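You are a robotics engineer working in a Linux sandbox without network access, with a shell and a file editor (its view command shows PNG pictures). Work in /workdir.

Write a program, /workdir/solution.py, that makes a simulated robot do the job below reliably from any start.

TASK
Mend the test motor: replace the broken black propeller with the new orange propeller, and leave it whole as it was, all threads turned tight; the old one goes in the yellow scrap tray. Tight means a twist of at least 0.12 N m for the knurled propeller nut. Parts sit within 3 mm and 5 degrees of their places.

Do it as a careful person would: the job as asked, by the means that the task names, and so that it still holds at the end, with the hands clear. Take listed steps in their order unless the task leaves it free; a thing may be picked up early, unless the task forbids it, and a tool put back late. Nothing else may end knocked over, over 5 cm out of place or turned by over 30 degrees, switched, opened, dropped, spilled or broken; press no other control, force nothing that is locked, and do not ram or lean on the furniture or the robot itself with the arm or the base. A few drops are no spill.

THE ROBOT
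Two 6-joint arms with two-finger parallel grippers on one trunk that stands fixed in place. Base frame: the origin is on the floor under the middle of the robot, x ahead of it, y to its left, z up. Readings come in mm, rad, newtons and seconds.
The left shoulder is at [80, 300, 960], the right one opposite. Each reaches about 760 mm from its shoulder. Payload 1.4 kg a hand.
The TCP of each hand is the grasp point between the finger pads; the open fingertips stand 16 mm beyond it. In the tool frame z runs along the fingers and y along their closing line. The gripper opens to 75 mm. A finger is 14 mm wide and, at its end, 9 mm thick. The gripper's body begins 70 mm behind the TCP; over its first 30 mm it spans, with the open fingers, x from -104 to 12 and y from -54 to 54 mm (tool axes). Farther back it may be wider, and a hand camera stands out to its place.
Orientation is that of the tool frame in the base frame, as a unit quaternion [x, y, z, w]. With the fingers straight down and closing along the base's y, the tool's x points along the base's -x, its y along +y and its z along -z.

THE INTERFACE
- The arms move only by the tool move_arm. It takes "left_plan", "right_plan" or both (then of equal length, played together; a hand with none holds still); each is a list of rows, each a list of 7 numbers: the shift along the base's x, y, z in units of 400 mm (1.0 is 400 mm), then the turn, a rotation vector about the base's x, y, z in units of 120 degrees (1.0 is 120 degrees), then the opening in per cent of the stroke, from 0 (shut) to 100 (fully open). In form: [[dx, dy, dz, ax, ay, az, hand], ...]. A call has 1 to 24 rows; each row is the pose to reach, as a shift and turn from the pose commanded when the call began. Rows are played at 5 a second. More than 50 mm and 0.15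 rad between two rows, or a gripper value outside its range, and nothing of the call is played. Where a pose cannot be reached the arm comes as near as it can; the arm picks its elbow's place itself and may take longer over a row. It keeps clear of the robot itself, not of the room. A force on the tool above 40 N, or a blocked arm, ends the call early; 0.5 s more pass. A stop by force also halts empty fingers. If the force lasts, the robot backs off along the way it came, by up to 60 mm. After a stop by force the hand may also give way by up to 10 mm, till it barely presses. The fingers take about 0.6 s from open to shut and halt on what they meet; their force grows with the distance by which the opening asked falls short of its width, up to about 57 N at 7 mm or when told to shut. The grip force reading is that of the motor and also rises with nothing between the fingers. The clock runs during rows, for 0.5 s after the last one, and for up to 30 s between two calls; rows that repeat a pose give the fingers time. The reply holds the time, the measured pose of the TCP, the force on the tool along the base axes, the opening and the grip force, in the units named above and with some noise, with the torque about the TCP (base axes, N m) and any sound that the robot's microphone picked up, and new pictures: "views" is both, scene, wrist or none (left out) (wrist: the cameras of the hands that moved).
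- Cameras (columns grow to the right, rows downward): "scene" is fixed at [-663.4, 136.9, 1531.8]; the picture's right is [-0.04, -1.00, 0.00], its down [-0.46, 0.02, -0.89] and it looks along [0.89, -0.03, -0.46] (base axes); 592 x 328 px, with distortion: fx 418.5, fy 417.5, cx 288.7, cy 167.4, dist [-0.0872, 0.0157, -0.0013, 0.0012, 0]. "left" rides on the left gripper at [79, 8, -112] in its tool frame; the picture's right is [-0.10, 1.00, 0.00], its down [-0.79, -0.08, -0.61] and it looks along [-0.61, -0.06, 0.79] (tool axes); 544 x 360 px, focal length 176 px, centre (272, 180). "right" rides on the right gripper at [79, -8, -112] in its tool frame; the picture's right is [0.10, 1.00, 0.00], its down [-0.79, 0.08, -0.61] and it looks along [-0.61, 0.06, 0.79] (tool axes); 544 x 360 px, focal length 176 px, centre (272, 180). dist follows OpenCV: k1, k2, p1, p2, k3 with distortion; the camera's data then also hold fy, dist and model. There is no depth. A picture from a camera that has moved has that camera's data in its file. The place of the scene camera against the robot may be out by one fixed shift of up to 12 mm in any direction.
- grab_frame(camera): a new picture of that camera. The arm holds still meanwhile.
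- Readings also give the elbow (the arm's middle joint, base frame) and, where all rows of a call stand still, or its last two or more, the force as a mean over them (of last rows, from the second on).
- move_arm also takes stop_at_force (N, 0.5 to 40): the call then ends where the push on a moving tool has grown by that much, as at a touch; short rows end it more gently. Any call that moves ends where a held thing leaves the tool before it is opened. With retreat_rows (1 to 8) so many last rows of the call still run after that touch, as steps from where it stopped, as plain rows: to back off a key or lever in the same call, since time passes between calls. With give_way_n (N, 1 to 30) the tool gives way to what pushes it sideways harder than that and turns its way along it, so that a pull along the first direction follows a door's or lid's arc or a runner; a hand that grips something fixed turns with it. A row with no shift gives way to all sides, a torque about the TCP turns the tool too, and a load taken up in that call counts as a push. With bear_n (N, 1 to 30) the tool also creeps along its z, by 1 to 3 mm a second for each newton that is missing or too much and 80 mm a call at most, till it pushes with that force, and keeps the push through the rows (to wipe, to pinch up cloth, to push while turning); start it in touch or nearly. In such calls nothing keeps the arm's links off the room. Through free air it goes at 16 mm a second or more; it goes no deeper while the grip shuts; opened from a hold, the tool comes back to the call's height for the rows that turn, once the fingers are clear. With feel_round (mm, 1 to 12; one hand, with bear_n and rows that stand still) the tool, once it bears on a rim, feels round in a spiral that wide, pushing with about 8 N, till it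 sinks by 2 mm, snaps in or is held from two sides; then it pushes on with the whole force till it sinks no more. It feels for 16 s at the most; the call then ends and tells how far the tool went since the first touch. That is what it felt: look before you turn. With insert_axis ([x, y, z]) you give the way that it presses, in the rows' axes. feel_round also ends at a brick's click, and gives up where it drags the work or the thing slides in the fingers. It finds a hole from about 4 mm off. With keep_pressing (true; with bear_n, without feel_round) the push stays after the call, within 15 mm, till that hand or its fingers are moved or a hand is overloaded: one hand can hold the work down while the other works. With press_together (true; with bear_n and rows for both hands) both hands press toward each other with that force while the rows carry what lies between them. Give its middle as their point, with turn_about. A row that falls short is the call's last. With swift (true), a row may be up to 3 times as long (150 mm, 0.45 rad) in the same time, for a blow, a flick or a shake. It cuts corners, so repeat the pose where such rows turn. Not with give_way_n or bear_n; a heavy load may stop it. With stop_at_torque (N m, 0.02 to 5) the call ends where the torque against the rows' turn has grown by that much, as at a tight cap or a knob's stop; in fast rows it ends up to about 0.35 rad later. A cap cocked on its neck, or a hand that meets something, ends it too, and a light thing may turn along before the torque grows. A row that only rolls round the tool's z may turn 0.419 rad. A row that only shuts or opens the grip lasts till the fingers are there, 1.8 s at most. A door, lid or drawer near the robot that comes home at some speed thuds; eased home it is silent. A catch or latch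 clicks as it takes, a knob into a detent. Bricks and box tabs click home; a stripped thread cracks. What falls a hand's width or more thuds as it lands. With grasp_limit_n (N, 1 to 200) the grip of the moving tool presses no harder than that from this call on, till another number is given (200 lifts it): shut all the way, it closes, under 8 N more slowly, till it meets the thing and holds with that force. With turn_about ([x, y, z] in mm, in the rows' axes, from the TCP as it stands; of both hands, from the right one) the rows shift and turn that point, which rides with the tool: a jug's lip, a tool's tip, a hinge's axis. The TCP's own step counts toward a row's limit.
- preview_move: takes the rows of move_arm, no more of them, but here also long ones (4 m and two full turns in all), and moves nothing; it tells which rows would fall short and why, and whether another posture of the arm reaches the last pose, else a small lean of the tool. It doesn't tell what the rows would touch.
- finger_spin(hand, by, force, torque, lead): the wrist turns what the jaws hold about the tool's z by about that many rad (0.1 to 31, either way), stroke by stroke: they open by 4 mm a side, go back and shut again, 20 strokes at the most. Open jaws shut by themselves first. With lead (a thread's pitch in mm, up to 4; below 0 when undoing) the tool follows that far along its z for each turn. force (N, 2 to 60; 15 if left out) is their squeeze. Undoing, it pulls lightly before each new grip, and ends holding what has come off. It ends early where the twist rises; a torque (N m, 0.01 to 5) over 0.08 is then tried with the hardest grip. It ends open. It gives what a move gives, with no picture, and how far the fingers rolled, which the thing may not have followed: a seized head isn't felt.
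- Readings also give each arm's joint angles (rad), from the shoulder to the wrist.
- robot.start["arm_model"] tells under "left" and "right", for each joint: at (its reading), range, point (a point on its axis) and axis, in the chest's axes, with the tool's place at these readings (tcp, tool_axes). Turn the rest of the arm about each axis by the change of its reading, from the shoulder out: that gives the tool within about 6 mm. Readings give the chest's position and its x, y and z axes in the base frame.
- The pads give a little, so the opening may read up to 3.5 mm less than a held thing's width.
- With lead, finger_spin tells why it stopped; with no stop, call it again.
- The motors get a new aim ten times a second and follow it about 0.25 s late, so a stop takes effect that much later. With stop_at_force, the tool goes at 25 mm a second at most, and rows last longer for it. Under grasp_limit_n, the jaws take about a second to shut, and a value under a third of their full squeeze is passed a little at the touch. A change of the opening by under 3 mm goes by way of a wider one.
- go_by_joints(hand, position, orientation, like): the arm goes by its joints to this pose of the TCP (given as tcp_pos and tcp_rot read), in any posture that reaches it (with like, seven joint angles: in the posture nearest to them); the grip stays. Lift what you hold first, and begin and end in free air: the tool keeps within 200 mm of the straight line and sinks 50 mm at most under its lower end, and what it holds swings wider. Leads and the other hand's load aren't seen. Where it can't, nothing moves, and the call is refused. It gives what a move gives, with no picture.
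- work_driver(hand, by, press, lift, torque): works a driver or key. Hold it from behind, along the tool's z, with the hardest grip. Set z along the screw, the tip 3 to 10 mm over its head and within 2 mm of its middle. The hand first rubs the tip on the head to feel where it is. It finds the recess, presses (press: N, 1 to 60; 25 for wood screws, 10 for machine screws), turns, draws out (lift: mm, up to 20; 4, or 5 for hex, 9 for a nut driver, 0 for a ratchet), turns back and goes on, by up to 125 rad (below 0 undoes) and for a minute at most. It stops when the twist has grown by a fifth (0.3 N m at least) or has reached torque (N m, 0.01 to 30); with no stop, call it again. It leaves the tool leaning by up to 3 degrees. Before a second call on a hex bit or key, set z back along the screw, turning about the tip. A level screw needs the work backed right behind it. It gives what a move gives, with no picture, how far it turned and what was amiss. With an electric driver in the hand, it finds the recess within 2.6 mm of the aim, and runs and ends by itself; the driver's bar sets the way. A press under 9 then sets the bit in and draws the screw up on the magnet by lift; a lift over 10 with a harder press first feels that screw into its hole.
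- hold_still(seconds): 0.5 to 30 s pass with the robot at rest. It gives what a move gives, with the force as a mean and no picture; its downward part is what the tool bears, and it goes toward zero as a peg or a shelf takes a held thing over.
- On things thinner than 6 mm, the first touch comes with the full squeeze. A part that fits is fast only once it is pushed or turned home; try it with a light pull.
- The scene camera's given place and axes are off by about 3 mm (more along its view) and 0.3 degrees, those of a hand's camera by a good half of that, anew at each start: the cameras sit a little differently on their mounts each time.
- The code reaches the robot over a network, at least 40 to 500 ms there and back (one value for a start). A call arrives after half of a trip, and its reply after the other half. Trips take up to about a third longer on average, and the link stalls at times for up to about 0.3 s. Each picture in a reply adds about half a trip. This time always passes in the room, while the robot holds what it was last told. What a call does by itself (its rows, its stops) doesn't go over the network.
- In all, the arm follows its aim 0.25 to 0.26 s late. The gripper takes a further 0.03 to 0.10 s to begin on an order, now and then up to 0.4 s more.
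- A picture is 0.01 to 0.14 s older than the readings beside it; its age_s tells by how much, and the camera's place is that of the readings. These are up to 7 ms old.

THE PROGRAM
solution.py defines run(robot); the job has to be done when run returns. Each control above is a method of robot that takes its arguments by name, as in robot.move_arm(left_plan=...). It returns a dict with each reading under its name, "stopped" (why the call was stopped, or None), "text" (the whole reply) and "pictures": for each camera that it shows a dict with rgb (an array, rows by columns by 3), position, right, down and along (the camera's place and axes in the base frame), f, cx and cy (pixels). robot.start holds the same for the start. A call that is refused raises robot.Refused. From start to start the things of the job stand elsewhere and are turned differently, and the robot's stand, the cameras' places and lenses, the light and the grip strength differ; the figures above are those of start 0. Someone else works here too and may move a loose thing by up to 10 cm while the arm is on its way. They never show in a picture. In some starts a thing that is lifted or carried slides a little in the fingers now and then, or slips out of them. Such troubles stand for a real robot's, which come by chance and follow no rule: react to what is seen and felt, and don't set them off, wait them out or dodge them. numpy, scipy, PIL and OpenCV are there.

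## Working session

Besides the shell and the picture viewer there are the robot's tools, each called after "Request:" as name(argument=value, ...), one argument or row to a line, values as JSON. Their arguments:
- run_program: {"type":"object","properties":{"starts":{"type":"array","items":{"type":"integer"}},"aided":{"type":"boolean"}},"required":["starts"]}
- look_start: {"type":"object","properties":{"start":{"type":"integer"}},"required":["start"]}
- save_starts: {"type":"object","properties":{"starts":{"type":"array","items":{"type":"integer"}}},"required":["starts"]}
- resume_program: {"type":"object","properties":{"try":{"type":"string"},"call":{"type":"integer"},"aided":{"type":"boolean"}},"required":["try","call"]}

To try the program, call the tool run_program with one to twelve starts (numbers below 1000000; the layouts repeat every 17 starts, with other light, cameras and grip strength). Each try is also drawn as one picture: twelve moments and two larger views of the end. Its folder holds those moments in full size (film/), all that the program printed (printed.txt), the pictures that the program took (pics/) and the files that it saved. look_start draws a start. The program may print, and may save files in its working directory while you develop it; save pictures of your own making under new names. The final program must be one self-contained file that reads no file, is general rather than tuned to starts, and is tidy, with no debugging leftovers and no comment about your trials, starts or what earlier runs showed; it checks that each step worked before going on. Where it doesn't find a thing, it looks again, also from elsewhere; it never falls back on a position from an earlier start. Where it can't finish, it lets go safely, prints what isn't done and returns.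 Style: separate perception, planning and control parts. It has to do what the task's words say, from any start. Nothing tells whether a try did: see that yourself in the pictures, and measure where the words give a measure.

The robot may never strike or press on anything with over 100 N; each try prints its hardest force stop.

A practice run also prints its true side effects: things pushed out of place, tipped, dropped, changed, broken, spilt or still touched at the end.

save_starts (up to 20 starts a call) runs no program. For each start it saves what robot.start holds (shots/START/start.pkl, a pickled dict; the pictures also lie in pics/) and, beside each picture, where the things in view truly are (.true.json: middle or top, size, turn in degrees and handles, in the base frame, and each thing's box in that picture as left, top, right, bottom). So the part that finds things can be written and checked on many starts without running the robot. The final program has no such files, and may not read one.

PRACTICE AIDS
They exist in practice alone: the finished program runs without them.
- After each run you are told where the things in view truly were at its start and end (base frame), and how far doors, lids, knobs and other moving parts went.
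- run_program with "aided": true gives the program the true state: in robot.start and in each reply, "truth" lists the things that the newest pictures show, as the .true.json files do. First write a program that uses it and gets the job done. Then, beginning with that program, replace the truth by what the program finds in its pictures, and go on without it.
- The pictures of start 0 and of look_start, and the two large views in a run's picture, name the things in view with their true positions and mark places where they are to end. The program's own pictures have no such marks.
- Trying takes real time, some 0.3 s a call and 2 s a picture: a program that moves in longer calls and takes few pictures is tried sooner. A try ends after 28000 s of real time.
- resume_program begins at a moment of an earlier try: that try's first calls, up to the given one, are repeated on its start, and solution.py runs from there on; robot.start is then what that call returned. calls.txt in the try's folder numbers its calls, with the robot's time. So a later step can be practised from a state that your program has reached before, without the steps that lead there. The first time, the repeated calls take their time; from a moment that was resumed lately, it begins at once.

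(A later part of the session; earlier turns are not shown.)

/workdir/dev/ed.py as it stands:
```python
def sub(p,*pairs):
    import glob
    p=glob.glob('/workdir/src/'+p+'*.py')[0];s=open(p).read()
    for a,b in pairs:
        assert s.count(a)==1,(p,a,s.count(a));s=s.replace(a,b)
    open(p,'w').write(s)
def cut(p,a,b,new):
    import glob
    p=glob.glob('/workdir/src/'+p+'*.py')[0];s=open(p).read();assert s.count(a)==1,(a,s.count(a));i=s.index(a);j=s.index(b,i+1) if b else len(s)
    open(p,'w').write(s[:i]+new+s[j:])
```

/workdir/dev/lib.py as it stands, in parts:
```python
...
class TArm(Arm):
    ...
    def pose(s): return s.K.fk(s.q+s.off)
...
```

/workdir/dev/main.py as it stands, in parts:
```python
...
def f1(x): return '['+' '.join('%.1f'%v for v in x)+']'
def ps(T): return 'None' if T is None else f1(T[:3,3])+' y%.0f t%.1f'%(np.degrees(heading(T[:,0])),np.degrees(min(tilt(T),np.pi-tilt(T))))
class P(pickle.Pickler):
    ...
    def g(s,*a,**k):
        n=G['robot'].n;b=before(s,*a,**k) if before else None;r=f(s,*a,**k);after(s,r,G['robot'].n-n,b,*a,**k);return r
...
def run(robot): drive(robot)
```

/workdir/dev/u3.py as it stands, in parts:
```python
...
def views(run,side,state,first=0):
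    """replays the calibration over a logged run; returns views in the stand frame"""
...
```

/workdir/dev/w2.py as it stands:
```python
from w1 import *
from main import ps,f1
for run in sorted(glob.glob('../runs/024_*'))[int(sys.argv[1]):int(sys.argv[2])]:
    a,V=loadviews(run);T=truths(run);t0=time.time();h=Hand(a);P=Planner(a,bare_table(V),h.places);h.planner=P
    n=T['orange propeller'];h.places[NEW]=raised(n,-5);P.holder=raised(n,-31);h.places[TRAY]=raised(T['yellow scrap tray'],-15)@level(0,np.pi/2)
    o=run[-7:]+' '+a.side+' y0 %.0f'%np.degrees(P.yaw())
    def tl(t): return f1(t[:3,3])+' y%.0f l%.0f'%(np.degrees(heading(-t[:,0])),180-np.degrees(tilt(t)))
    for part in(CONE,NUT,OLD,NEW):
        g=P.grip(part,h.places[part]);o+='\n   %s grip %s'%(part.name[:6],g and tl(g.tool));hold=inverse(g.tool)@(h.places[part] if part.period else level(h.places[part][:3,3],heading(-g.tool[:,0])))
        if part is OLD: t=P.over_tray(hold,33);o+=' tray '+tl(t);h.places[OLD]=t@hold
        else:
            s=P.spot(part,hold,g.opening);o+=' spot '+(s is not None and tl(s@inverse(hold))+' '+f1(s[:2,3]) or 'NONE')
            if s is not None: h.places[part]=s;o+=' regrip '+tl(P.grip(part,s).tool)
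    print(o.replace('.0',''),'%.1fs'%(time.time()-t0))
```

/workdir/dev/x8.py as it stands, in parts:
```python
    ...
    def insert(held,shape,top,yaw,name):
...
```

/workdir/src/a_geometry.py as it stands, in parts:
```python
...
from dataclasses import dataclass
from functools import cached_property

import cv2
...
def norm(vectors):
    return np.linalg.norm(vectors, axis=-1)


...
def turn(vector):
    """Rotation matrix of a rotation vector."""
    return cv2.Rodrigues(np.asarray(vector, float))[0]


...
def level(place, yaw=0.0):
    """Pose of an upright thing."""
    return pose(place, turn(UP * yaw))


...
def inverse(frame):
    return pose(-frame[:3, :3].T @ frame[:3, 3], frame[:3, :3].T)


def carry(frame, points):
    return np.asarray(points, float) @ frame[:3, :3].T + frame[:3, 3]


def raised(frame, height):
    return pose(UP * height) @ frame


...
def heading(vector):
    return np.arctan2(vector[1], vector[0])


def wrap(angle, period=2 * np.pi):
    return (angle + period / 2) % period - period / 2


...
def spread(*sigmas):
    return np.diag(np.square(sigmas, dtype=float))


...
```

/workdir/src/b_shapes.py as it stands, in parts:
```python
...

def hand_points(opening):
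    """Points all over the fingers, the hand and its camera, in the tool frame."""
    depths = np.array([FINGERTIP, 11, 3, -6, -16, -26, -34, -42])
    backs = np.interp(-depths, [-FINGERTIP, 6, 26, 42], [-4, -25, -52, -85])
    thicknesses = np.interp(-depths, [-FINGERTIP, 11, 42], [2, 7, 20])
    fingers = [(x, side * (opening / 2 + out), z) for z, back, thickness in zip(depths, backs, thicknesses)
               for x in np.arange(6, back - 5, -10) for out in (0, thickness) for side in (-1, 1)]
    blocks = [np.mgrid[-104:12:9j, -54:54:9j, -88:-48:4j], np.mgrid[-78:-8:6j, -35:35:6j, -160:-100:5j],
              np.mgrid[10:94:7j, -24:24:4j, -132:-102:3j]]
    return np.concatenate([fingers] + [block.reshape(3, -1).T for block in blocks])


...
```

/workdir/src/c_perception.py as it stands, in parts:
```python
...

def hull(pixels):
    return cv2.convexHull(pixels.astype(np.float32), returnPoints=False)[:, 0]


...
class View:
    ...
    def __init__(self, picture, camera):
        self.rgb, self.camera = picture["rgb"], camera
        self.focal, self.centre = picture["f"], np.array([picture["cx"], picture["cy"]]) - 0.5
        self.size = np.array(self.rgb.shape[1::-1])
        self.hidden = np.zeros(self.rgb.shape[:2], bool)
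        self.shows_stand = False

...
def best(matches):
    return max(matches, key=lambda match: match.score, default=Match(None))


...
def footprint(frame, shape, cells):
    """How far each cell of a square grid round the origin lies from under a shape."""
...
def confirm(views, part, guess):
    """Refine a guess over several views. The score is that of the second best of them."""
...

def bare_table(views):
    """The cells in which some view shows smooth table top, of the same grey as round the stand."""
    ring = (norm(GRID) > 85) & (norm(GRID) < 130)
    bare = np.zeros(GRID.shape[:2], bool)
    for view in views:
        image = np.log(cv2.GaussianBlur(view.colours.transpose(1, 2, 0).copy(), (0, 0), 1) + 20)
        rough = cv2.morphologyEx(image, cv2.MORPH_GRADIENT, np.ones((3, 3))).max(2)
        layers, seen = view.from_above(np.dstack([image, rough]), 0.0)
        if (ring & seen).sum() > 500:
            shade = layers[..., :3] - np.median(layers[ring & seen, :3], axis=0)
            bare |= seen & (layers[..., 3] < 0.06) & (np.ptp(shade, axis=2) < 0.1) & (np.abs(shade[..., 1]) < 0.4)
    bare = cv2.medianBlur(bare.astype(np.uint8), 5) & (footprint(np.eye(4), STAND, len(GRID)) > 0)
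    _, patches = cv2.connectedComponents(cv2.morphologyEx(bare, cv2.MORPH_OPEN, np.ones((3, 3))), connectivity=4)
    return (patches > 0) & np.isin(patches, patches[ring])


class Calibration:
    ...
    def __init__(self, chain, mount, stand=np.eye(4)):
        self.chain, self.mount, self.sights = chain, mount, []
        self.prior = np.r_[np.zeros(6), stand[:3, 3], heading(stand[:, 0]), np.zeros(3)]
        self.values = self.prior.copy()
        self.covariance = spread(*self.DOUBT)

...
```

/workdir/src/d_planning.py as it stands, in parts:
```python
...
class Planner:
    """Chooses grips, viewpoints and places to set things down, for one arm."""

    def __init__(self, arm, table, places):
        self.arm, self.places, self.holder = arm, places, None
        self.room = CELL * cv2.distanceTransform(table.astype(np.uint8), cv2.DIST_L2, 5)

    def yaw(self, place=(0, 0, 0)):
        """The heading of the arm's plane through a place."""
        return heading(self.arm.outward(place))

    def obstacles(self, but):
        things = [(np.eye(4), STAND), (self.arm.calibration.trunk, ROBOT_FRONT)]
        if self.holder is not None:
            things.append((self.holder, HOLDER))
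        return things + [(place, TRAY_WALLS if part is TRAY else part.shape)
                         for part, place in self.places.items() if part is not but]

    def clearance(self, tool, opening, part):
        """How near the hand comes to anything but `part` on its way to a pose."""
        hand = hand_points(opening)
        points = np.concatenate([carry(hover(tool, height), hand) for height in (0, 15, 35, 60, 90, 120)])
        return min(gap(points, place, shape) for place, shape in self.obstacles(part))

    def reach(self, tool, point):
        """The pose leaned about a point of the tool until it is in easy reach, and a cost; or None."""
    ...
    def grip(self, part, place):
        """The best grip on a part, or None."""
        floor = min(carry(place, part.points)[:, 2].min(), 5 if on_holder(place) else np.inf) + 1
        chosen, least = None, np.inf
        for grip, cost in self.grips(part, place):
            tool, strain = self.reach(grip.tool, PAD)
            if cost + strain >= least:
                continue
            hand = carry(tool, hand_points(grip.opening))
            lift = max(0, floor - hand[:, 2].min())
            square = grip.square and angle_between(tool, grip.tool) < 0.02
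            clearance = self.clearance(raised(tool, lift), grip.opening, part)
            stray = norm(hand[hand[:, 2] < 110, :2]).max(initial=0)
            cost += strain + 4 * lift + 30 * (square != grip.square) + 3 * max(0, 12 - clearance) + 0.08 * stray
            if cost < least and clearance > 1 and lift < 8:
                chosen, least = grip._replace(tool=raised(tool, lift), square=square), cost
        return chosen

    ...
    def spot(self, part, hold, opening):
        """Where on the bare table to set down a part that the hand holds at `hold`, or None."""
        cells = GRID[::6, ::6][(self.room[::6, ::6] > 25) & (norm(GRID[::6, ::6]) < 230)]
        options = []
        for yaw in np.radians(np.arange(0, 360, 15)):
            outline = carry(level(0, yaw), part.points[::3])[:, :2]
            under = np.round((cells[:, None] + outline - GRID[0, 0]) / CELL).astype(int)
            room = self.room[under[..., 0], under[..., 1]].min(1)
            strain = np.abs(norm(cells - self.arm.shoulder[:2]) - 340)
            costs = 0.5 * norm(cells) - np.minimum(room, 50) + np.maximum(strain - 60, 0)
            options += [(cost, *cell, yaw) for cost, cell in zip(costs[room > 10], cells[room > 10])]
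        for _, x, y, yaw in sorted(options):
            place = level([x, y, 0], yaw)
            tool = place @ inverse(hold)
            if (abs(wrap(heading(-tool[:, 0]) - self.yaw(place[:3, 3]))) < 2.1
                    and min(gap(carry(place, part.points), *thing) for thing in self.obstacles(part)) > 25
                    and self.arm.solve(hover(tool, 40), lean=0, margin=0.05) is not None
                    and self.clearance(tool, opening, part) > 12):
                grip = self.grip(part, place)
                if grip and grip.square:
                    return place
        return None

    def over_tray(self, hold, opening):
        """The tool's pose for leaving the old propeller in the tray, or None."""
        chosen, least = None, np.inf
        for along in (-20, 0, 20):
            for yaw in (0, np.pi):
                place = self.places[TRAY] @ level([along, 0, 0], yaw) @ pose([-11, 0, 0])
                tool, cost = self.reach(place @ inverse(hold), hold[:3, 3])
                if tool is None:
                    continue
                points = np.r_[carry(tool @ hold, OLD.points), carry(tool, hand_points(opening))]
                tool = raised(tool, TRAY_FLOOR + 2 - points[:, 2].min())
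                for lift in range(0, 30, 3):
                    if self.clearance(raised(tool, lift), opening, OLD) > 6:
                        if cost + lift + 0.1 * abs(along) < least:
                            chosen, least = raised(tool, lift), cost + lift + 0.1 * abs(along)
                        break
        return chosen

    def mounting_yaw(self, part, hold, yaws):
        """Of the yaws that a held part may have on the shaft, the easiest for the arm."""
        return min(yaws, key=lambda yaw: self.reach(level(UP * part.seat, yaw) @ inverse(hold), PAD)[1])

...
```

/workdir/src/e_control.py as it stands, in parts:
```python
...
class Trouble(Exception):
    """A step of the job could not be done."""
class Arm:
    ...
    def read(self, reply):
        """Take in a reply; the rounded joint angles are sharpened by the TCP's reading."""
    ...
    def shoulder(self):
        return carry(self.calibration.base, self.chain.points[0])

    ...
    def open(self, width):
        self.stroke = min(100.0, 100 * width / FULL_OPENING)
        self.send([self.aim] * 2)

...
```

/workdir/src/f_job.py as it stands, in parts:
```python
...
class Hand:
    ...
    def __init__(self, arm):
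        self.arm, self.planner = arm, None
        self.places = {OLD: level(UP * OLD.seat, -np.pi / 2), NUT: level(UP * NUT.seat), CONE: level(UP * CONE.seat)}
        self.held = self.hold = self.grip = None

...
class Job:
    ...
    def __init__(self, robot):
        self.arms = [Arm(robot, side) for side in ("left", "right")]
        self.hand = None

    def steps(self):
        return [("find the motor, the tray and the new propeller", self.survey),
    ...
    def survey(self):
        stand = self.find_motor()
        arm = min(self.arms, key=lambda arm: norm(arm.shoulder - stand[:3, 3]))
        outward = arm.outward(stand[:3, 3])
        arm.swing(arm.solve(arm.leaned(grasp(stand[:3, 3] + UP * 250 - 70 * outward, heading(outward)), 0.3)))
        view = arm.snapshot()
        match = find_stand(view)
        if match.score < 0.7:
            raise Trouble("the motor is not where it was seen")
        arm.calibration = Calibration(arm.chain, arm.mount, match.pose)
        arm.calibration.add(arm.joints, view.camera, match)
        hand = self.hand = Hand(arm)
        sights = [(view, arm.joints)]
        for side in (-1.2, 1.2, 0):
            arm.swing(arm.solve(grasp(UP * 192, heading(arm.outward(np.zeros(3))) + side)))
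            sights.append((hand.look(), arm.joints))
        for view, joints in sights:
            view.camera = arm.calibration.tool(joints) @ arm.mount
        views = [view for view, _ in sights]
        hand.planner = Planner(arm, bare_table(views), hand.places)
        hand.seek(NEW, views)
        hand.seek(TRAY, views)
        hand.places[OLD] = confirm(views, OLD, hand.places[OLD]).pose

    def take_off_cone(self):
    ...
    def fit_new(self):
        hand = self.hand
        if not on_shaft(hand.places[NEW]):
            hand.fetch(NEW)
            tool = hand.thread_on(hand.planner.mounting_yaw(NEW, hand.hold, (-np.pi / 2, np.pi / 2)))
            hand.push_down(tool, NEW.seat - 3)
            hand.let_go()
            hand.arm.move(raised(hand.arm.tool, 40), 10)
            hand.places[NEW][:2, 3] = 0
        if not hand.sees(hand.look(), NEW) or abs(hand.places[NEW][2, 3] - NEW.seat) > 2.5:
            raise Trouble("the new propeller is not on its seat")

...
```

```bash
cd /workdir/dev; python3 - <<'E'
from ed import *
cut('d','    def __init__(self, arm, table, places):','    def yaw(','''    def __init__(self, arm, table, places):
        self.arm, self.places, self.holder = arm, places, None
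        self.room = CELL * cv2.distanceTransform(table.astype(np.uint8), cv2.DIST_L2, 5)
        self.unknown = ~table

    def note_surroundings(self):
        """Tell the known things from whatever else is not bare table."""
        for place, shape in self.obstacles(None):
            self.unknown &= footprint(place, shape, len(GRID)) > 45

    def overhang(self, tool, opening):
        """How far the low parts of the hand reach over what is not known."""
        depth = CELL * cv2.distanceTransform(self.unknown.astype(np.uint8), cv2.DIST_L2, 3)
        hand = carry(tool, hand_points(opening))
        return depth[cells_of(hand[hand[:, 2] < 110])].max(initial=0)

''')
sub('c',('''def hull(pixels):''','''def cells_of(points):
    """The grid's indices under some points."""
    cells = np.clip(np.round((points[..., :2] - GRID[0, 0]) / CELL).astype(int), 0, len(GRID) - 1)
    return cells[..., 0], cells[..., 1]


def hull(pixels):'''),
('''def bare_table(views):''','''def find_on_shaft(views, part):
    """A propeller on the shaft, however it is turned."""
    doubt = spread(1, 1, 1, 0.01, 0.01, 0.15)
    matches = [views[-1].fit(level(UP * part.seat, yaw), part.shape, doubt, reaches=(8, 5, 3, 2))
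               for yaw in np.radians(np.arange(0, 360, 15))]
    place = max(matches, key=lambda match: match.count).pose
    return best([confirm(views, part, place @ level(0, yaw)) for yaw in (0, np.pi)])


def bare_table(views):'''))
sub('d',('''            stray = norm(hand[hand[:, 2] < 110, :2]).max(initial=0)
            cost += strain + 4 * lift + 30 * (square != grip.square) + 3 * max(0, 12 - clearance) + 0.08 * stray
''','''            cost += (strain + 4 * lift + 30 * (square != grip.square) + 3 * max(0, 12 - clearance)
                     + 0.4 * self.overhang(tool, grip.opening))
'''),
('''            under = np.round((cells[:, None] + outline - GRID[0, 0]) / CELL).astype(int)
            room = self.room[under[..., 0], under[..., 1]].min(1)
            strain = np.abs(norm(cells - self.arm.shoulder[:2]) - 340)
            costs = 0.5 * norm(cells) - np.minimum(room, 50) + np.maximum(strain - 60, 0)
            options += [(cost, *cell, yaw) for cost, cell in zip(costs[room > 10], cells[room > 10])]
''','''            room = self.room[cells_of(cells[:, None] + outline)].min(1)
            away = cells - self.arm.shoulder[:2]
            wrist = np.abs(wrap(heading(-(level(0, yaw) @ inverse(hold))[:, 0]) - heading(away.T)))
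            costs = 0.5 * norm(cells) - np.minimum(room, 50) + np.maximum(np.abs(norm(away) - 340) - 60, 0) + 5 * wrist ** 2
            fit = (room > 10) & (wrist < 2)
            options += [(cost, *cell, yaw) for cost, cell in zip(costs[fit], cells[fit])]
'''),
('''            if (abs(wrap(heading(-tool[:, 0]) - self.yaw(place[:3, 3]))) < 2.1
''','''            if (self.overhang(tool, opening) < 15
'''))
cut('d','    def over_tray(','    def mounting_yaw','''    def over_tray(self, hold, opening):
        """The tool's pose for leaving the old propeller in the tray, as low as may be; or None."""
        chosen, least = None, np.inf
        for along, yaw, roll in product((-20, 0, 20), (0, np.pi), (0, -0.3, 0.3, -0.55, 0.55)):
            place = self.places[TRAY] @ level([along, 0, 0], yaw) @ pose([-11, 0, 0], turn([roll, 0, 0]))
            tool, cost = self.reach(place @ inverse(hold), hold[:3, 3])
            cost = 0.3 * cost + 20 * abs(roll) + 0.1 * abs(along)
            if cost >= least:
                continue
            points = np.r_[carry(tool @ hold, OLD.points), carry(tool, hand_points(opening))]
            tool = raised(tool, TRAY_FLOOR + 2 - points[:, 2].min())
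            while cost + (tool @ hold)[2, 3] < min(least, 100):
                if self.clearance(tool, opening, OLD) > 6:
                    chosen, least = tool, cost + (tool @ hold)[2, 3]
                tool = raised(tool, 3)
        return chosen

''')
cut('d','    def __init__(self, arm, table, places):','    def yaw(','''    def __init__(self, arm, table, places):
        self.arm, self.places, self.table, self.holder = arm, places, table, None
        self.room = CELL * cv2.distanceTransform(table.astype(np.uint8), cv2.DIST_L2, 5)

    @cached_property
    def unknown(self):
        """How deep each cell lies in what is neither bare table nor one of the job's things."""
        unknown = ~self.table
        for place, shape in [(np.eye(4), STAND)] + [(place, part.shape) for part, place in self.places.items()]:
            unknown &= footprint(place, shape, len(GRID)) > 45
        return CELL * cv2.distanceTransform(unknown.astype(np.uint8), cv2.DIST_L2, 5)

    def overhang(self, tool, opening):
        """How far the low parts of the hand reach over what is not known."""
        hand = carry(tool, hand_points(opening))
        return self.unknown[cells_of(hand[hand[:, 2] < 110])].max(initial=0)

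''')
sub('a',('from functools import cached_property\n','from functools import cached_property, lru_cache\nfrom itertools import product\n'))
sub('b',('def hand_points(opening):','@lru_cache(maxsize=None)\ndef hand_points(opening):'))
sub('f',('self.places = {OLD: level(UP * OLD.seat, -np.pi / 2), NUT: level(UP * NUT.seat), CONE: level(UP * CONE.seat)}','self.places = {part: level(UP * part.seat) for part in (NUT, CONE)}'),
('''        hand.planner = Planner(arm, bare_table(views), hand.places)
''','''        old = find_on_shaft(views, OLD)
        if old.score < 0.5:
            raise Trouble("the old propeller is not on the motor")
        self.blade_yaw = heading(old.pose[:, 0])
        hand.places[OLD] = level(UP * OLD.seat, self.blade_yaw)
        hand.planner = Planner(arm, bare_table(views), hand.places)
'''),('''        hand.places[OLD] = confirm(views, OLD, hand.places[OLD]).pose
''',''),('(-np.pi / 2, np.pi / 2)))','self.blade_yaw + np.array([0, np.pi])))'),('''        self.hand = None

    def steps''','''        self.hand = self.blade_yaw = None

    def steps'''))
s=open('w2.py').read().replace("h.planner=P\n","h.planner=P;m=find_on_shaft(V,OLD);h.places[OLD]=level(UP*98,heading(m.pose[:,0]))\n").replace("o=run[-7:]+","o='%.2f '%m.score+ps(m.pose)+run[-7:]+").replace("o+='\\n   %s grip %s'%(part.name[:6],g and tl(g.tool))","o+='\\n   %s %s'%(part.name[:4],g and tl(g.tool))").replace("+' '+f1(s[:2,3])","").replace("o+=' regrip '+tl(P.grip(part,s).tool)","")
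s=s.replace("h.places[part]=s;","h.places[part]=s");open('w2.py','w').write(s)
E
python3 w2.py 0 12 | tr '\n' '~' | sed 's/~   / | /g' | tr '~' '\n'
```

```text
0.68 [0.4 -0.2 96] y90 t2.6start17 left y0 -66 | nose [-0 0 130] y-81 l0 spot [-100 -4 20] y-75 l0 | nut [-0 0 128.5] y-95 l0 spot [116 56 19.5] y-45 l0 | blac [-0 0 116.5] y-90 l0 tray [61.2 210 24.5] y0 l0 | oran [135.2 -76.7 40.9] y-84 l17 spot [54 106.1 14.9] y-1 l17 9.1s
0.74 [0.6 0.2 97.3] y90 t2start18 right y0 31 | nose [-0 -0 130] y-69 l0 spot [-40 -136 20] y-15 l0 | nut [-0 -0 128.5] y89 l0 spot [-100 20 19.5] y75 l0 | blac [-0 -0 116.5] y90 l0 tray [16.2 201.5 34.3] y-1 l29 | oran [123.3 -132.8 40.8] y76 l18 spot [-13.6 -204.5 14.8] y-15 l18 17.9s
0.73 [-0.1 -2.6 99] y90 t2.4start20 right y0 20 | nose [-0 0 130] y78 l0 spot [8 -136 20] y-30 l0 | nut [-0 -0 128.5] y92 l0 spot [-76 -124 19.5] y-15 l0 | blac [-0 -0 116.5] y90 l0 tray [16.8 208 29] y-0 l9 | oran [149.1 -41.7 40.8] y112 l18 spot [77.3 -212 14.8] y60 l18 18.1s
0.72 [0.5 -2.1 97.1] y90 t4.4start22 right y0 25 | nose [-0 -0 130] y97 l0 spot [-40 -136 20] y-15 l0 | nut [-0 -0 128.5] y-89 l0 spot [-100 -16 19.5] y90 l0 | blac [-0 0 116.5] y90 l0 tray [17 202.6 29.5] y-0 l24 | oran [162.2 -104 40.8] y106 l18 spot [8 -192.9 14.8] y0 l18 17.8s
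0.66 [-0 -0.4 98.2] y90 t3start23 left y0 -62 | nose [-0 0 130] y-77 l0 spot [-100 -4 20] y-75 l0 | nut [-0 0 128.5] y-91 l0 spot [116 80 19.5] y-75 l0 | blac [-0 0 116.5] y-90 l0 tray [80.5 210.7 24.5] y-0 l0 | oran [104.4 -32.9 40.8] y-123 l18 spot [-95.7 -87.8 14.8] y-45 l18 9.7s
0.74 [0.7 -3.3 96.3] y90 t5.8start24 right y0 29 | nose [-0 -0 130] y72 l0 spot [-40 -136 20] y-15 l0 | nut [-0 -0 128.5] y86 l0 spot [-100 32 19.5] y75 l0 | blac [-0 -0 116.5] y90 l0 tray [17 207.8 28] y-0 l9 | oran [72.4 -167.9 40.8] y81 l18 spot [149.4 -27.2 14.8] y105 l18 13.1s
0.68 [0.5 0.5 96.9] y90 t4.2start26 left y0 -39 | nose [-0 0 130] y-97 l0 spot [-100 -4 20] y-75 l0 | nut [-0 0 128.5] y-97 l0 spot [-100 -64 19.5] y-60 l0 | blac [-0 0 116.5] y-90 l0 tray [61 210 24.5] y-0 l0 | oran [131.6 -171.8 40.6] y68 l23 spot [-63.7 -120.2 14.6] y-0 l23 11.2s
0.75 [1.2 1.1 95.7] y90 t4.4start28 right y0 32 | nose [-0 -0 130] y-68 l0 spot [-40 -136 20] y-15 l0 | nut [-0 -0 128.5] y89 l0 spot [-100 20 19.5] y75 l0 | blac [-0 -0 116.5] y90 l0 tray [16.2 201.5 34.2] y-1 l29 | oran [141.3 -41.3 40.6] y73 l22 spot [7.5 -192.3 14.6] y0 l22 15.1s
0.73 [0.3 0.2 95.4] y90 t1.1start29 left y0 -74 | nose [-0 0 130] y-74 l0 spot [128 32 20] y-60 l0 | nut [-0 0 128.5] y-89 l0 spot [-100 -4 19.5] y-90 l0 | blac [-0 0 116.5] y-90 l0 tray [80.5 210.7 24.5] y-0 l0 | oran [41.2 -79.9 40.8] y-64 l18 spot [-95.7 -75.8 14.8] y-45 l18 9.7s
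0.75 [-0.1 -3 99] y90 t2.9start30 right y0 31 | nose [-0 -0 130] y-84 l0 spot [-76 -124 20] y-15 l0 | nut [-0 -0 128.5] y-84 l0 spot [-100 20 19.5] y90 l0 | blac [-0.1 -0 116.5] y90 l0 tray [15.2 200.7 35.4] y-2 l33 | oran [33.4 -170.9 40.8] y99 l18 spot [112.5 -157.6 14.8] y75 l18 23.4s
0.74 [0.8 -2.2 96.3] y90 t4.9start31 right y0 32 | nose [-0 -0 130] y-68 l0 spot [-40 -136 20] y-15 l0 | nut [-0 -0 128.5] y90 l0 spot [-100 20 19.5] y90 l0 | blac [-0 -0 116.5] y90 l0 tray [16.3 201.5 34.1] y-1 l29 | oran [185 -67.1 40.8] y-85 l18 spot [43.2 -174.6 14.8] y15 l18 10.3s
0.67 [-0.2 -3.2 98.8] y90 t3.8start32 right y0 25 | nose [-0 -0 130] y82 l0 spot [-100 44 20] y75 l0 | nut [-0 -0 128.5] y97 l0 spot [-88 104 19.5] y60 l0 | blac [-0 -0 116.5] y90 l0 tray [38 209 25.1] y-0 l5 | oran [33.3 -171.8 40.8] y87 l18 spot [-85.3 -92.9 14.8] y-60 l18 6.7s
```

```bash
cd /workdir; cat > solution.py <<'E'
import sys; sys.path.insert(0,'/workdir/dev')
from main import run
E
cat > dev/o.sh <<'E'
# usage: o.sh RUN [pattern]
grep -E "${2:-.}" /workdir/runs/$1/out.txt | cut -c1-220 | sed 's/  */ /g; s/\.0\b//g; s/-0\b/0/g; s/ propeller//; s/nose cone/cone/'
E
```

```text
(no output)
```

Request:
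run_program(
  starts=[17,21,24,31],
  aided=true,
)

```text
start 17: the program ran to its end; ended at 524 s after 233 calls; force stops 0; side effects: none; picture: runs/025_start17/film.png
truly, at the start (base frame, mm): orange propeller middle [584.0, 179.0, 771.0], turned -38.0 degrees; red nose cone middle [396.0, 170.0, 871.0], turned -45.0 degrees; broken black propeller middle [389.0, 176.0, 843.0], turned -45.0 degrees; scrap tray top [283.0, 354.0, 744.0], turned -45.0 degrees; yellow scrap tray middle [283.0, 354.0, 755.0], turned -45.0 degrees; propeller leaflet middle [584.0, 440.0, 873.0], turned -48.0 degrees; propeller holder middle [584.0, 179.0, 759.0], turned -38.0 degrees; plywood deck middle [668.0, -138.0, 781.0], turned -45.0 degrees; blue radio battery middle [767.0, -286.0, 752.0], turned -40.0 degrees; yellow servo middle [668.0, 46.0, 763.0], turned -48.0 degrees; white servo horn middle [732.0, 103.0, 757.0], turned -45.0 degrees; grey receiver middle [817.0, -237.0, 752.0], turned -49.0 degrees
truly, at the end (base frame, mm): orange propeller middle [584.0, 179.0, 771.0], turned -38.0 degrees; knurled propeller nut middle [438.0, 291.0, 746.0], turned -107.0 degrees; red nose cone middle [326.0, 99.0, 761.0], turned -53.0 degrees; broken black propeller middle [389.0, 176.0, 843.0], turned -45.0 degrees; scrap tray top [283.0, 354.0, 744.0], turned -45.0 degrees; propeller holder middle [584.0, 179.0, 759.0], turned -38.0 degrees; yellow scrap tray middle [283.0, 354.0, 755.0], turned -45.0 degrees; yellow servo middle [668.0, 46.0, 763.0], turned -48.0 degrees; propeller leaflet middle [584.0, 440.0, 873.0], turned -48.0 degrees; white servo horn middle [732.0, 103.0, 757.0], turned -45.0 degrees; green servo middle [711.0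, 4.0, 763.0], turned -43.0 degrees; plywood deck middle [668.0, -138.0, 781.0], turned -45.0 degrees; white servo horn middle [771.0, 64.0, 757.0], turned -45.0 degrees; horn holder middle [771.0, 64.0, 748.0], turned -45.0 degrees; blue radio battery middle [767.0, -286.0, 752.0], turned -40.0 degrees; red servo middle [753.0, -39.0, 763.0], turned -41.0 degrees

start 21: the program ran to its end; ended at 1055 s after 484 calls; force stops 0; side effects: none; picture: runs/025_start21/film.png
truly, at the start (base frame, mm): orange propeller middle [536.0, -23.0, 771.0], turned -103.0 degrees; red nose cone middle [400.0, 40.0, 871.0], turned -90.0 degrees; broken black propeller middle [400.0, 50.0, 843.0], turned -90.0 degrees; scrap tray top [450.0, 250.0, 744.0], turned -90.0 degrees; plywood deck middle [375.0, -370.0, 781.0], turned -90.0 degrees; yellow scrap tray middle [450.0, 250.0, 755.0], turned -90.0 degrees; green servo middle [505.0, -300.0, 763.0], turned -88.0 degrees; red servo middle [505.0, -360.0, 763.0], turned -86.0 degrees; yellow servo middle [505.0, -240.0, 763.0], turned -93.0 degrees; white servo horn middle [590.0, -300.0, 757.0], turned -90.0 degrees; white servo horn middle [590.0, -355.0, 757.0], turned -90.0 degrees; white servo horn middle [590.0, -245.0, 757.0], turned -90.0 degrees; horn holder middle [590.0, -300.0, 748.0], turned -90.0 degrees; black clamp strap middle [545.0, -460.0, 747.0], turned -87.0 degrees; grey receiver middle [410.0, -545.0, 752.0], turned -94.0 degrees; blue radio battery middle [340.0, -545.0, 752.0], turned -85.0 degrees
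truly, at the end (base frame, mm): orange propeller middle [401.0, 40.0, 843.0], turned 90.0 degrees; red nose cone middle [400.0, 40.0, 871.0], turned -87.0 degrees; broken black propeller middle [451.0, 250.0, 749.0], turned -1.0 degrees; plywood deck middle [375.0, -370.0, 781.0], turned -90.0 degrees; green servo middle [505.0, -300.0, 763.0], turned -88.0 degrees; propeller holder middle [535.0, -23.0, 759.0], turned -103.0 degrees; red servo middle [505.0, -360.0, 763.0], turned -86.0 degrees; yellow servo middle [505.0, -240.0, 763.0], turned -93.0 degrees; white servo horn middle [590.0, -300.0, 757.0], turned -90.0 degrees; yellow scrap tray middle [450.0, 250.0, 755.0], turned -90.0 degrees; white servo horn middle [590.0, -355.0, 757.0], turned -90.0 degrees; white servo horn middle [590.0, -245.0, 757.0], turned -90.0 degrees; horn holder middle [590.0, -300.0, 748.0], turned -90.0 degrees; black clamp strap middle [545.0, -460.0, 747.0], turned -87.0 degrees; grey receiver middle [410.0, -545.0, 752.0], turned -94.0 degrees; blue radio battery middle [340.0, -545.0, 752.0], turned -85.0 degrees

start 24: the program ran to its end; ended at 555 s after 247 calls; force stops 0; side effects: none; picture: runs/025_start24/film.png
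truly, at the start (base frame, mm): orange propeller middle [483.0, -231.0, 771.0], turned -99.0 degrees; red nose cone middle [400.0, -110.0, 871.0], turned -90.0 degrees; broken black propeller middle [400.0, -100.0, 843.0], turned -90.0 degrees; scrap tray top [450.0, 100.0, 744.0], turned -90.0 degrees; propeller holder middle [483.0, -231.0, 759.0], turned -99.0 degrees; yellow servo middle [505.0, -390.0, 763.0], turned -93.0 degrees; green servo middle [505.0, -450.0, 763.0], turned -88.0 degrees; white servo horn middle [590.0, -395.0, 757.0], turned -90.0 degrees; yellow scrap tray middle [450.0, 100.0, 755.0], turned -90.0 degrees; plywood deck middle [375.0, -520.0, 781.0], turned -90.0 degrees; red servo middle [505.0, -510.0, 763.0], turned -86.0 degrees; horn holder middle [590.0, -450.0, 748.0], turned -90.0 degrees; white servo horn middle [590.0, -505.0, 757.0], turned -90.0 degrees; black clamp strap middle [545.0, -610.0, 747.0], turned -87.0 degrees; propeller leaflet middle [709.0, -52.0, 873.0], turned -88.0 degrees; radio deck leaflet middle [734.0, -520.0, 873.0], turned -90.0 degrees
truly, at the end (base frame, mm): orange propeller middle [483.0, -231.0, 771.0], turned -99.0 degrees; knurled propeller nut middle [301.0, -68.0, 746.0], turned 42.0 degrees; red nose cone middle [358.0, -246.0, 761.0], turned -178.0 degrees; broken black propeller middle [400.0, -100.0, 843.0], turned -90.0 degrees; scrap tray top [450.0, 100.0, 744.0], turned -90.0 degrees; propeller holder middle [483.0, -231.0, 759.0], turned -99.0 degrees; yellow scrap tray middle [450.0, 100.0, 755.0], turned -90.0 degrees; propeller leaflet middle [709.0, -52.0, 873.0], turned -88.0 degrees; yellow servo middle [505.0, -390.0, 763.0], turned -93.0 degrees; white servo horn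 middle [590.0, -395.0, 757.0], turned -90.0 degrees; green servo middle [505.0, -450.0, 763.0], turned -88.0 degrees; horn holder middle [590.0, -450.0, 748.0], turned -90.0 degrees; plywood deck middle [375.0, -520.0, 781.0], turned -90.0 degrees; red servo middle [505.0, -510.0, 763.0], turned -86.0 degrees

start 31: the program ran to its end; ended at 1078 s after 476 calls; force stops 0; side effects: prop cone on the floor; picture: runs/025_start31/film.png
truly, at the start (base frame, mm): orange propeller middle [634.0, -79.0, 771.0], turned -85.0 degrees; red nose cone middle [450.0, -60.0, 871.0], turned -90.0 degrees; broken black propeller middle [450.0, -50.0, 843.0], turned -90.0 degrees; scrap tray top [500.0, 150.0, 744.0], turned -90.0 degrees; yellow servo middle [555.0, -340.0, 763.0], turned -93.0 degrees; plywood deck middle [425.0, -470.0, 781.0], turned -90.0 degrees; green servo middle [555.0, -400.0, 763.0], turned -88.0 degrees; yellow scrap tray middle [500.0, 150.0, 755.0], turned -90.0 degrees; red servo middle [555.0, -460.0, 763.0], turned -86.0 degrees; white servo horn middle [640.0, -345.0, 757.0], turned -90.0 degrees; white servo horn middle [640.0, -400.0, 757.0], turned -90.0 degrees; horn holder middle [640.0, -400.0, 748.0], turned -90.0 degrees; white servo horn middle [640.0, -455.0, 757.0], turned -90.0 degrees; propeller holder middle [634.0, -79.0, 759.0], turned -85.0 degrees; black clamp strap middle [595.0, -560.0, 747.0], turned -87.0 degrees; blue radio battery middle [390.0, -645.0, 752.0], turned -85.0 degrees
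truly, at the end (base frame, mm): orange propeller middle [450.0, -61.0, 843.0], turned -90.0 degrees; knurled propeller nut middle [450.0, -60.0, 855.0], turned 96.0 degrees; red nose cone middle [588.0, 39.0, 15.0], turned 100.0 degrees; broken black propeller middle [480.0, 150.0, 749.0], turned 162.0 degrees; scrap tray top [500.0, 150.0, 744.0], turned -90.0 degrees; propeller holder middle [636.0, -79.0, 759.0], turned -85.0 degrees; yellow scrap tray middle [500.0, 150.0, 755.0], turned -90.0 degrees; yellow servo middle [555.0, -340.0, 763.0], turned -93.0 degrees; propeller leaflet middle [783.0, 22.0, 873.0], turned -89.0 degrees; white servo horn middle [640.0, -345.0, 757.0], turned -90.0 degrees; green servo middle [555.0, -400.0, 763.0], turned -88.0 degrees; white servo horn middle [640.0, -400.0, 757.0], turned -90.0 degrees; horn holder middle [640.0, -400.0, 748.0], turned -90.0 degrees; red servo middle [555.0, -460.0, 763.0], turned -86.0 degrees; plywood deck middle [425.0, -470.0, 781.0], turned -90.0 degrees
```

```bash
cd /workdir; sh dev/o.sh 025_start21 | grep -v 'screw 3.2' | awk '/sees nut/{n++; if(n%3) next} /screw -1.60/{m++; if(m%4) next} {print}'
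```

```text
 0 0 STEP 0 find the motor, the tray and the new
 14 38 seek orange
 14 38 FOUND orange [137.3 -63.7 26.5] y76 t2.1 TRUE [136 -63 25.5] y-103 t0
 14 38 seek scrap tray
 14 38 FOUND scrap tray [48.6 207.9 3.7] y0 t0.5 
 14 38 SAVED 1
 14 38 STEP 1 take off the cone
 18 56 sees cone [0 0.1 109.9] y0 t0.1 TRUE [0 0 110] y-90 t0
 21 59 sees cone [0 0.1 109.8] y0 t0.2 TRUE [0 0 110] y-90 t0
 24 65 took cone [0.1 0.1 128.5] y85 t0.4 square op 32.9
 25 69 heard: pop
 27 71 hold [-1.1 0.3 19.1] d [1.2 0.3 0.4 0.2 0.2 0] at [0.2 0.9 150.7] y-95 t0.2 TRUE [0 0 151] y-90 t0
 27 71 spot cone [-100 -16 0] y-75 t0
 31 79 hold [-1 0.3 19.2] d [0.1 0 0.1 0.1 0.2 0] at [-100.2 -17 34.3] y-75 t0.3 TRUE [-100 -17 36] y-70 t0
 39 92 sees cone [-99.3 -14.4 0.7] y-73 t0.8 TRUE [-99 -14 0] y-70 t0
 39 92 SAVED 2
 39 92 STEP 2 take off the nut
 67 152 MISSES nut [0 0 111.5] y0 t0 TRUE [0 0 110] y-88 t0
 78 176 sees nut [0.1 0.1 112.1] y0 t0.1 TRUE [0 0 111] y91 t0
 108 247 sees nut [0.1 0.1 113.8] y0 t0.1 TRUE [0 0 112] y-89 t0
 138 317 sees nut [0.1 0.1 115.2] y-1 t0.1 TRUE [0 0 114] y91 t0
 167 384 hold [0.7 0.3 19.1] d [0.3 0 0 0 0 0] at [2.5 -1.7 167.5] y54 t1 TRUE [2 -1 166] y-88 t0
 167 384 spot nut [-88 92 0] y-90 t0
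 171 400 hold [0.8 0.3 19.1] d [0 0 0 0 0 0] at [-88.3 90.3 33.6] y-90 t0 TRUE [-89 90 33] y128 t1
 179 412 sees nut [-87.7 92.9 0] y-90 t0 TRUE [-88 93 0] y128 t0
 179 412 SAVED 3
 179 412 STEP 3 put the old in the tray
 184 422 sees black [0 0.2 96.9] y90 t0.3 TRUE [0 10 97.5] y-90 t0
 187 425 sees black [0 0.3 97] y90 t0.4 TRUE [0 10 97.5] y-90 t0
 195 437 took black [0.6 0.1 115.3] y90 t0.2 square op 16.7
 198 444 hold [0.2 0.7 17.7] d [0 0.7 0.6 0.1 1.5 0.3] at [0.8 0.3 146] y90 t1.4 TRUE [0 9 145.5] y-90 t0
 202 454 hold [0.1 0.3 17.1] d [0.1 0.4 0.6 0.1 0 0.2] at [61 205.7 89.4] y-180 t0.6 TRUE [50 206 89.5] y0 t2
 202 454 sees scrap tray [48.6 210.1 1.2] y0 t0.8 
 204 458 hold [0.1 0.1 16.7] d [0.1 0.2 0.4 0 0.1 0.1] at [60.6 208.3 52.4] y180 t0.4 TRUE [50 208 51.5] y0 t2
 204 458 sees scrap tray [50.9 210.4 1.4] y0 t0.8 
 211 471 sees scrap tray [50 211 2.4] y0 t0.8 
 211 471 sees black [62.1 211 5.2] y179 t0.3 TRUE [51 210 3.5] y-1 t0
 211 471 SAVED 4
 211 471 STEP 4 fit the new
 216 483 sees orange [137.3 -62.5 25.6] y77 t1.7 TRUE [136 -63 25.5] y-103 t0
 219 487 sees orange [137.2 -62.6 25.3] y77 t1.3 TRUE [136 -63 25.5] y-103 t0
 222 493 took orange [122.4 -107.8 39] y-103 t20.9 askew op 18.8
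 225 499 hold [-47 1.7 15.3] d [0.4 0 -1.2 0 0 0] at [127.8 -58.6 63] y77 t0.7 TRUE [126 -59 64.5] y-103 t1
 225 499 spot orange [-40 -124 0] y-30 t0
 230 514 hold [-47.5 1.7 15.5] d [0.5 0.1 0.2 0.2 -1 0.6] at [-33.7 -121.9 34.5] y-29 t1.5 TRUE [-35 -120 36.5] y150 t2
 238 526 sees orange [-41.3 -123.1 -1.2] y-28 t0.1 TRUE [-42 -122 0.5] y152 t0
 243 537 seek orange
 249 558 FOUND orange [-65.7 -175.4 0.3] y151 t0.9 TRUE [-66 -174 0.5] y152 t0
 253 571 sees orange [-66.3 -175.4 1] y152 t0.7 TRUE [-66 -174 0.5] y152 t0
 256 575 sees orange [-66.4 -175.5 1.2] y152 t0.9 TRUE [-66 -174 0.5] y152 t0
 260 581 took orange [-64.2 -179.2 20.1] y152 t5.8 askew op 17.2
 263 586 hold [4.9 0.4 16.4] d [0.3 2.7 2.2 0.3 1.1 0.6] at [-68.8 -176.3 48.2] y152 t1.1 TRUE [-69 -176 45.5] y152 t2
 263 586 spot orange [32 104 0] y165 t0
 267 597 hold [4.7 0 17.4] d [0.2 0.5 -1 0.1 0.6 0.4] at [34.1 99.5 34.1] y164 t0.2 TRUE [34 99 34.5] y164 t2
 275 610 sees orange [32.7 104.5 0.4] y165 t0.2 TRUE [32 104 0.5] y165 t0
 277 613 sees orange [32.7 104.4 0.5] y165 t0.1 TRUE [32 104 0.5] y165 t0
 280 617 sees orange [32.5 104.7 0.1] y165 t0.2 TRUE [32 104 0.5] y165 t0
 283 623 took orange [33.5 104.4 18.1] y164 t0.8 square op 16.8
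 286 629 hold [1.1 0.3 17.1] d [0.1 0.3 0.9 0.1 0.4 0] at [34.3 104 46.9] y165 t0.5 TRUE [34 103 45.5] y165 t0
 290 637 hold [0.1 0.3 17.9] d [-1 0 0.8 0.1 0.3 0] at [0.5 -1.8 146] y90 t0.2 TRUE [0 -2 145.5] y90 t1
 292 640 hold [0.2 0.4 18] d [0.2 0.1 0.1 0 0.5 0.1] at [0.5 -1.1 133] y89 t0.6 TRUE [-1 -1 132.5] y89 t1
 302 652 settle True 10
 302 652 aimed (0, 0) [0.3 0.2 132.3] y90 t0.4
 303 655 push 120 -> [0.2 0.1 120.9] y90 t0.1 [2.8, -2.5, 0.9]
 304 657 push 110 -> [0 0 109.8] y89 t0.1 [0.9, 0.3, 0.4]
 305 660 push 95 -> [0.5 0.7 97.3] y90 t0.1 [0.3, 0.5, 4.1]
 309 666 sees orange [0.6 0.2 97.1] y89 t0.1 TRUE [1 0 97.5] y90 t0
 309 666 SAVED 5
 309 666 STEP 5 put the nut on
 320 685 took nut [-87.3 93.3 18.8] y89 t0.2 square op 22.2
 323 691 hold [-1.4 0.2 18.7] d [0.8 0.2 0 0 0 0] at [-87.1 92.6 44.5] y-91 t0.2 TRUE [-87 93 44] y127 t0
 328 705 hold [-1.5 0.2 18.7] d [0.1 0 0 0 0 0] at [0.9 -1.4 146.2] y54 t0.1 TRUE [-2 -2 146] y-88 t1
 330 708 hold [-1.5 0.2 18.7] d [0.1 0 0 0 0 0] at [0.6 1.2 133.5] y54 t0.1 TRUE [-1 1 133] y-87 t1
 333 711 aimed (0, 0) [0 0.1 131.7] y54 t0.6
 334 714 push 120 -> [0.5 0.4 120.4] y54 t0.2 [0.9, 1.8, 1]
 335 716 push 110 -> [0.1 0.9 115.9] y54 t0.1 [1.4, 0.5, 4.7]
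 336 718 hold [-1.3 0.2 18.7] d [0.2 0 0 0 0.1 0] at [0.4 0.2 116.2] y54 t0.1 TRUE [0 0 115] y-88 t0
 338 721 SAVED 6
 338 721 STEP 6 tighten the nut
 340 723 sees nut [0.1 0.1 117] y-1 t0.1 TRUE [0 0 115] y-88 t0
 355 759 screw -1.60 M 0.08 lag -13 z 135 op 22.2 [1.4, -1.9, 2.1]
 369 792 sees nut [0.2 0.1 115.6] y0 t0.1 TRUE [0 0 114] y87 t0
 373 804 screw -1.60 M 0.02 lag -13 z 135.2 op 22 [1.5, -1.2, 2.8]
 391 849 screw -1.60 M 0.07 lag -13 z 134.4 op 22.1 [1.2, -2.2, 4.1]
 396 860 sees nut [0.1 0.1 114.1] y0 t0 TRUE [0 0 112] y-94 t0
 410 896 screw -1.60 M 0.03 lag -13 z 133.8 op 21.9 [1, 0.9, 1.8]
 425 930 sees nut [0.1 0.1 112.8] y0 t0.1 TRUE [0 0 111] y86 t0
 429 942 screw -1.60 M 0.03 lag -10 z 132.7 op 22 [1.7, 0.9, 3.1]
 448 989 screw -1.60 M 0.28 lag -35 z 131.1 op 22.4 [2.3, -2.6, 3.8]
 451 994 SAVED 7
 451 994 STEP 7 put the cone back
 456 1003 sees cone [-99.3 -14.7 0.8] y-73 t1.1 TRUE [-99 -14 0] y-70 t0
 459 1007 sees cone [-99.6 -14.7 0.5] y-73 t1.2 TRUE [-99 -14 0] y-70 t0
 462 1013 took cone [-99.7 -14.7 19.9] y102 t0.4 square op 33.5
 465 1019 hold [0.4 0.2 20.6] d [0.4 0.2 0.2 0 0 0] at [-98.4 -15.6 42.6] y-78 t0.2 TRUE [-99 -15 44] y-70 t0
 469 1026 hold [0.5 0.2 20.5] d [0.1 0 0.1 0.3 0.1 0] at [-1.4 -1.9 147.2] y-95 t0.2 TRUE [-2 -2 148] y-87 t0
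 471 1030 hold [0 0.3 20.4] d [0.5 0 0.2 0 0.2 0] at [0.5 0.3 135.8] y-95 t0.2 TRUE [-1 0 137] y-87 t0
 474 1034 aimed (0, 0) [0.4 0.1 130.6] y-95 t0.2
 475 1037 push 118 -> [0.8 0.2 117.7] y-95 t0.1 [-1.3, 0.6, 0.2]
 476 1039 push 110 -> [0.7 0.4 112.6] y-95 t0.2 [1, 0.3, 1.1]
 477 1041 heard: snap
 477 1041 push 105 -> [0.3 0.5 108.4] y-95 t0.2 [0, 0.3, 4.4]
 478 1044 push 100 -> [0.5 0.5 108.2] y-95 t0.2 [1.6, -2.2, 6.5]
 479 1046 push 95 -> [0.5 0.3 107.8] y-95 t0.4 [2.3, -3.2, 9.7]
 480 1050 push 90 -> [0.6 0.6 107.5] y-95 t0.7 [1.1, 0.9, 10.3]
 484 1055 sees cone [0.2 0 108.5] y-95 t0.5 TRUE [0 0 110] y-87 t0
 484 1055 SAVED 8
 484 1055 END
```

```bash
cd /workdir; for r in 17 24; do sh dev/o.sh 025_start$r | tail -12; echo; done; sh dev/o.sh 025_start31 | tail -42
```

```text
 176 374 STEP 3 put the old in the tray
 181 383 sees black [0 0.3 96.6] y90 t0.2 TRUE [0.7 9.2 97.5] y-90 t0
 184 386 sees black [0.1 0.5 96.5] y90 t0.4 TRUE [0.7 9.2 97.5] y-90 t0
 190 394 TROUBLE the black is not between the fingers | op 21.8
 190 394 SAVED trouble
 193 399 seek black
 222 504 TROUBLE the black is nowhere to be seen | op 36.9
 222 504 SAVED trouble
 226 514 sees black [0 0.7 97.4] y90 t0.1 TRUE [0.7 9.2 97.5] y-90 t0
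 229 518 sees black [0 0.7 97] y90 t0.2 TRUE [0.7 9.2 97.5] y-90 t0
 233 524 TROUBLE the black is not between the fingers | op 21.9
 233 524 SAVED trouble

 190 400 STEP 3 put the old in the tray
 195 407 MISSES black [0 0 98] y90 t0 TRUE [0 10 97.5] y-90 t0
 198 410 sees black [0.1 0.1 95.9] y90 t0.3 TRUE [0 10 97.5] y-90 t0
 202 416 TROUBLE the black is not between the fingers | op 21.8
 202 416 SAVED trouble
 205 421 seek black
 235 532 TROUBLE the black is nowhere to be seen | op 37
 235 532 SAVED trouble
 240 546 sees black [0.3 0.3 95.2] y90 t0.1 TRUE [0 10 97.5] y-90 t0
 243 549 sees black [0.2 0.4 94.9] y90 t0.3 TRUE [0 10 97.5] y-90 t0
 247 555 TROUBLE the black is not between the fingers | op 21.9
 247 555 SAVED trouble

 404 929 screw 0.40 M 0.05 lag 16 z 129.3 op 21.8 [-2.1, -1.9, 0.5]
 405 931 screw 0.40 M 0.04 lag 13 z 129.1 op 21.8 [2.2, 2, 2.6]
 406 933 screw 0.40 M 0.04 lag 11 z 128.6 op 21.8 [2.6, 0.8, 2.8]
 407 935 screw 0.40 M 0.01 lag 12 z 128.3 op 21.8 [2.4, 1, 2.2]
 412 946 sees nut [0 0 110.3] y0 t0 TRUE [0 0 110] y84 t0
 415 953 screw 0.40 M 0.01 lag 17 z 129.1 op 22.2 [-2.7, -1.6, 1.4]
 416 955 screw 0.40 M 0.03 lag 12 z 129.1 op 22.2 [-1.7, -2, 1.1]
 417 957 screw 0.40 M 0.05 lag 16 z 129 op 22.2 [-2.7, -3, 2]
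 418 959 screw 0.40 M 0.03 lag 10 z 128.8 op 22.2 [0.9, 0.2, 3.9]
 419 962 screw 0.40 M 0.05 lag 16 z 129.3 op 22.2 [3.3, 2.7, 2.5]
 420 964 screw 0.40 M 0.04 lag 12 z 129.2 op 22.2 [0.1, 1.2, 0.8]
 421 966 screw 0.40 M 0.03 lag 11 z 128.9 op 22.2 [1.8, 1.3, 2.3]
 422 968 screw 0.40 M 0.01 lag 14 z 128.6 op 22.2 [3.1, 1.6, 2.2]
 427 979 sees nut [0 0 109.7] y0 t0 TRUE [0 0 110] y-95 t0
 430 986 screw 0.40 M 0.02 lag 14 z 128.4 op 22.3 [-1.7, -1.9, 1.8]
 431 988 screw 0.40 M 0.06 lag 17 z 128.3 op 22.3 [0.9, 0.5, 4.2]
 432 990 screw 0.40 M 0.02 lag 15 z 128.3 op 22.3 [-4, -3.3, 1.7]
 433 992 screw 0.40 M 0.09 lag 11 z 128.3 op 22.3 [0.5, 0.3, 2.8]
 434 995 screw 0.40 M 0.04 lag 11 z 128.4 op 22.2 [-3.4, -1.2, 0.3]
 435 998 screw 0.40 M 0.01 lag 16 z 128.4 op 22.2 [3.1, 1.2, 2.9]
 436 1000 screw 0.40 M 0.18 lag 24 z 127.9 op 22.2 [2.7, 1.2, 2.9]
 437 1002 screw 0.40 M 0.37 lag 43 z 127.5 op 22.3 [3, 1, 1.5]
 440 1007 SAVED 7
 440 1007 STEP 7 put the cone back
 445 1016 sees cone [-39.7 -137.4 -1.3] y-12 t1.2 TRUE [-40 -136 0] y-37 t0
 448 1021 sees cone [-39.6 -138.1 -1.9] y-11 t1.9 TRUE [-40 -136 0] y-37 t0
 451 1027 took cone [-41.6 -138.2 17.2] y97 t0.2 square op 33.7
 454 1033 hold [0.2 0.5 19.6] d [0.3 0.5 0.5 0.3 0.1 0] at [-39.9 -137.6 42.6] y-83 t0.1 TRUE [-40 -136 45] y-38 t0
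 458 1041 hold [0.5 0.4 19.8] d [0.3 0.1 0.2 0.1 0.2 0] at [-1.4 0.3 143.7] y-54 t0.4 TRUE [-2 0 146] y-8 t0
 460 1044 hold [0.2 0.5 20.1] d [0.3 0.1 0.3 0.1 0.1 0] at [-1.2 0.5 134.6] y-53 t0.4 TRUE [-2 0 138] y-7 t0
 466 1052 aimed (0, 0) [0.4 0.1 131.4] y-53 t0.1
 467 1055 push 118 -> [-1.5 0.4 118.3] y-53 t0.2 [0.1, 0.6, 2]
 468 1057 push 110 -> [-1.3 0.3 117.7] y-53 t0.2 [0.4, 0.6, 5.2]
 469 1060 push 105 -> [-1.1 0.5 117.4] y-53 t0.1 [0.4, 0.4, 7.2]
 470 1063 push 100 -> [-1 0.2 116.9] y-53 t0.5 [1.1, 0.4, 8.6]
 471 1067 push 95 -> [-1 0.6 116] y-53 t0.7 [2.4, -1, 10.6]
 472 1071 push 90 -> [-1.4 1.5 115] y-53 t1.2 [0.1, -1.5, 11]
 474 1074 heard: thud, thud, thud
 475 1076 heard: thud
 476 1077 MISSES cone [0 0 115] y-53 t1.2 TRUE [138 99 -746] y100 t109
 476 1077 SAVED 8
 476 1077 END
```

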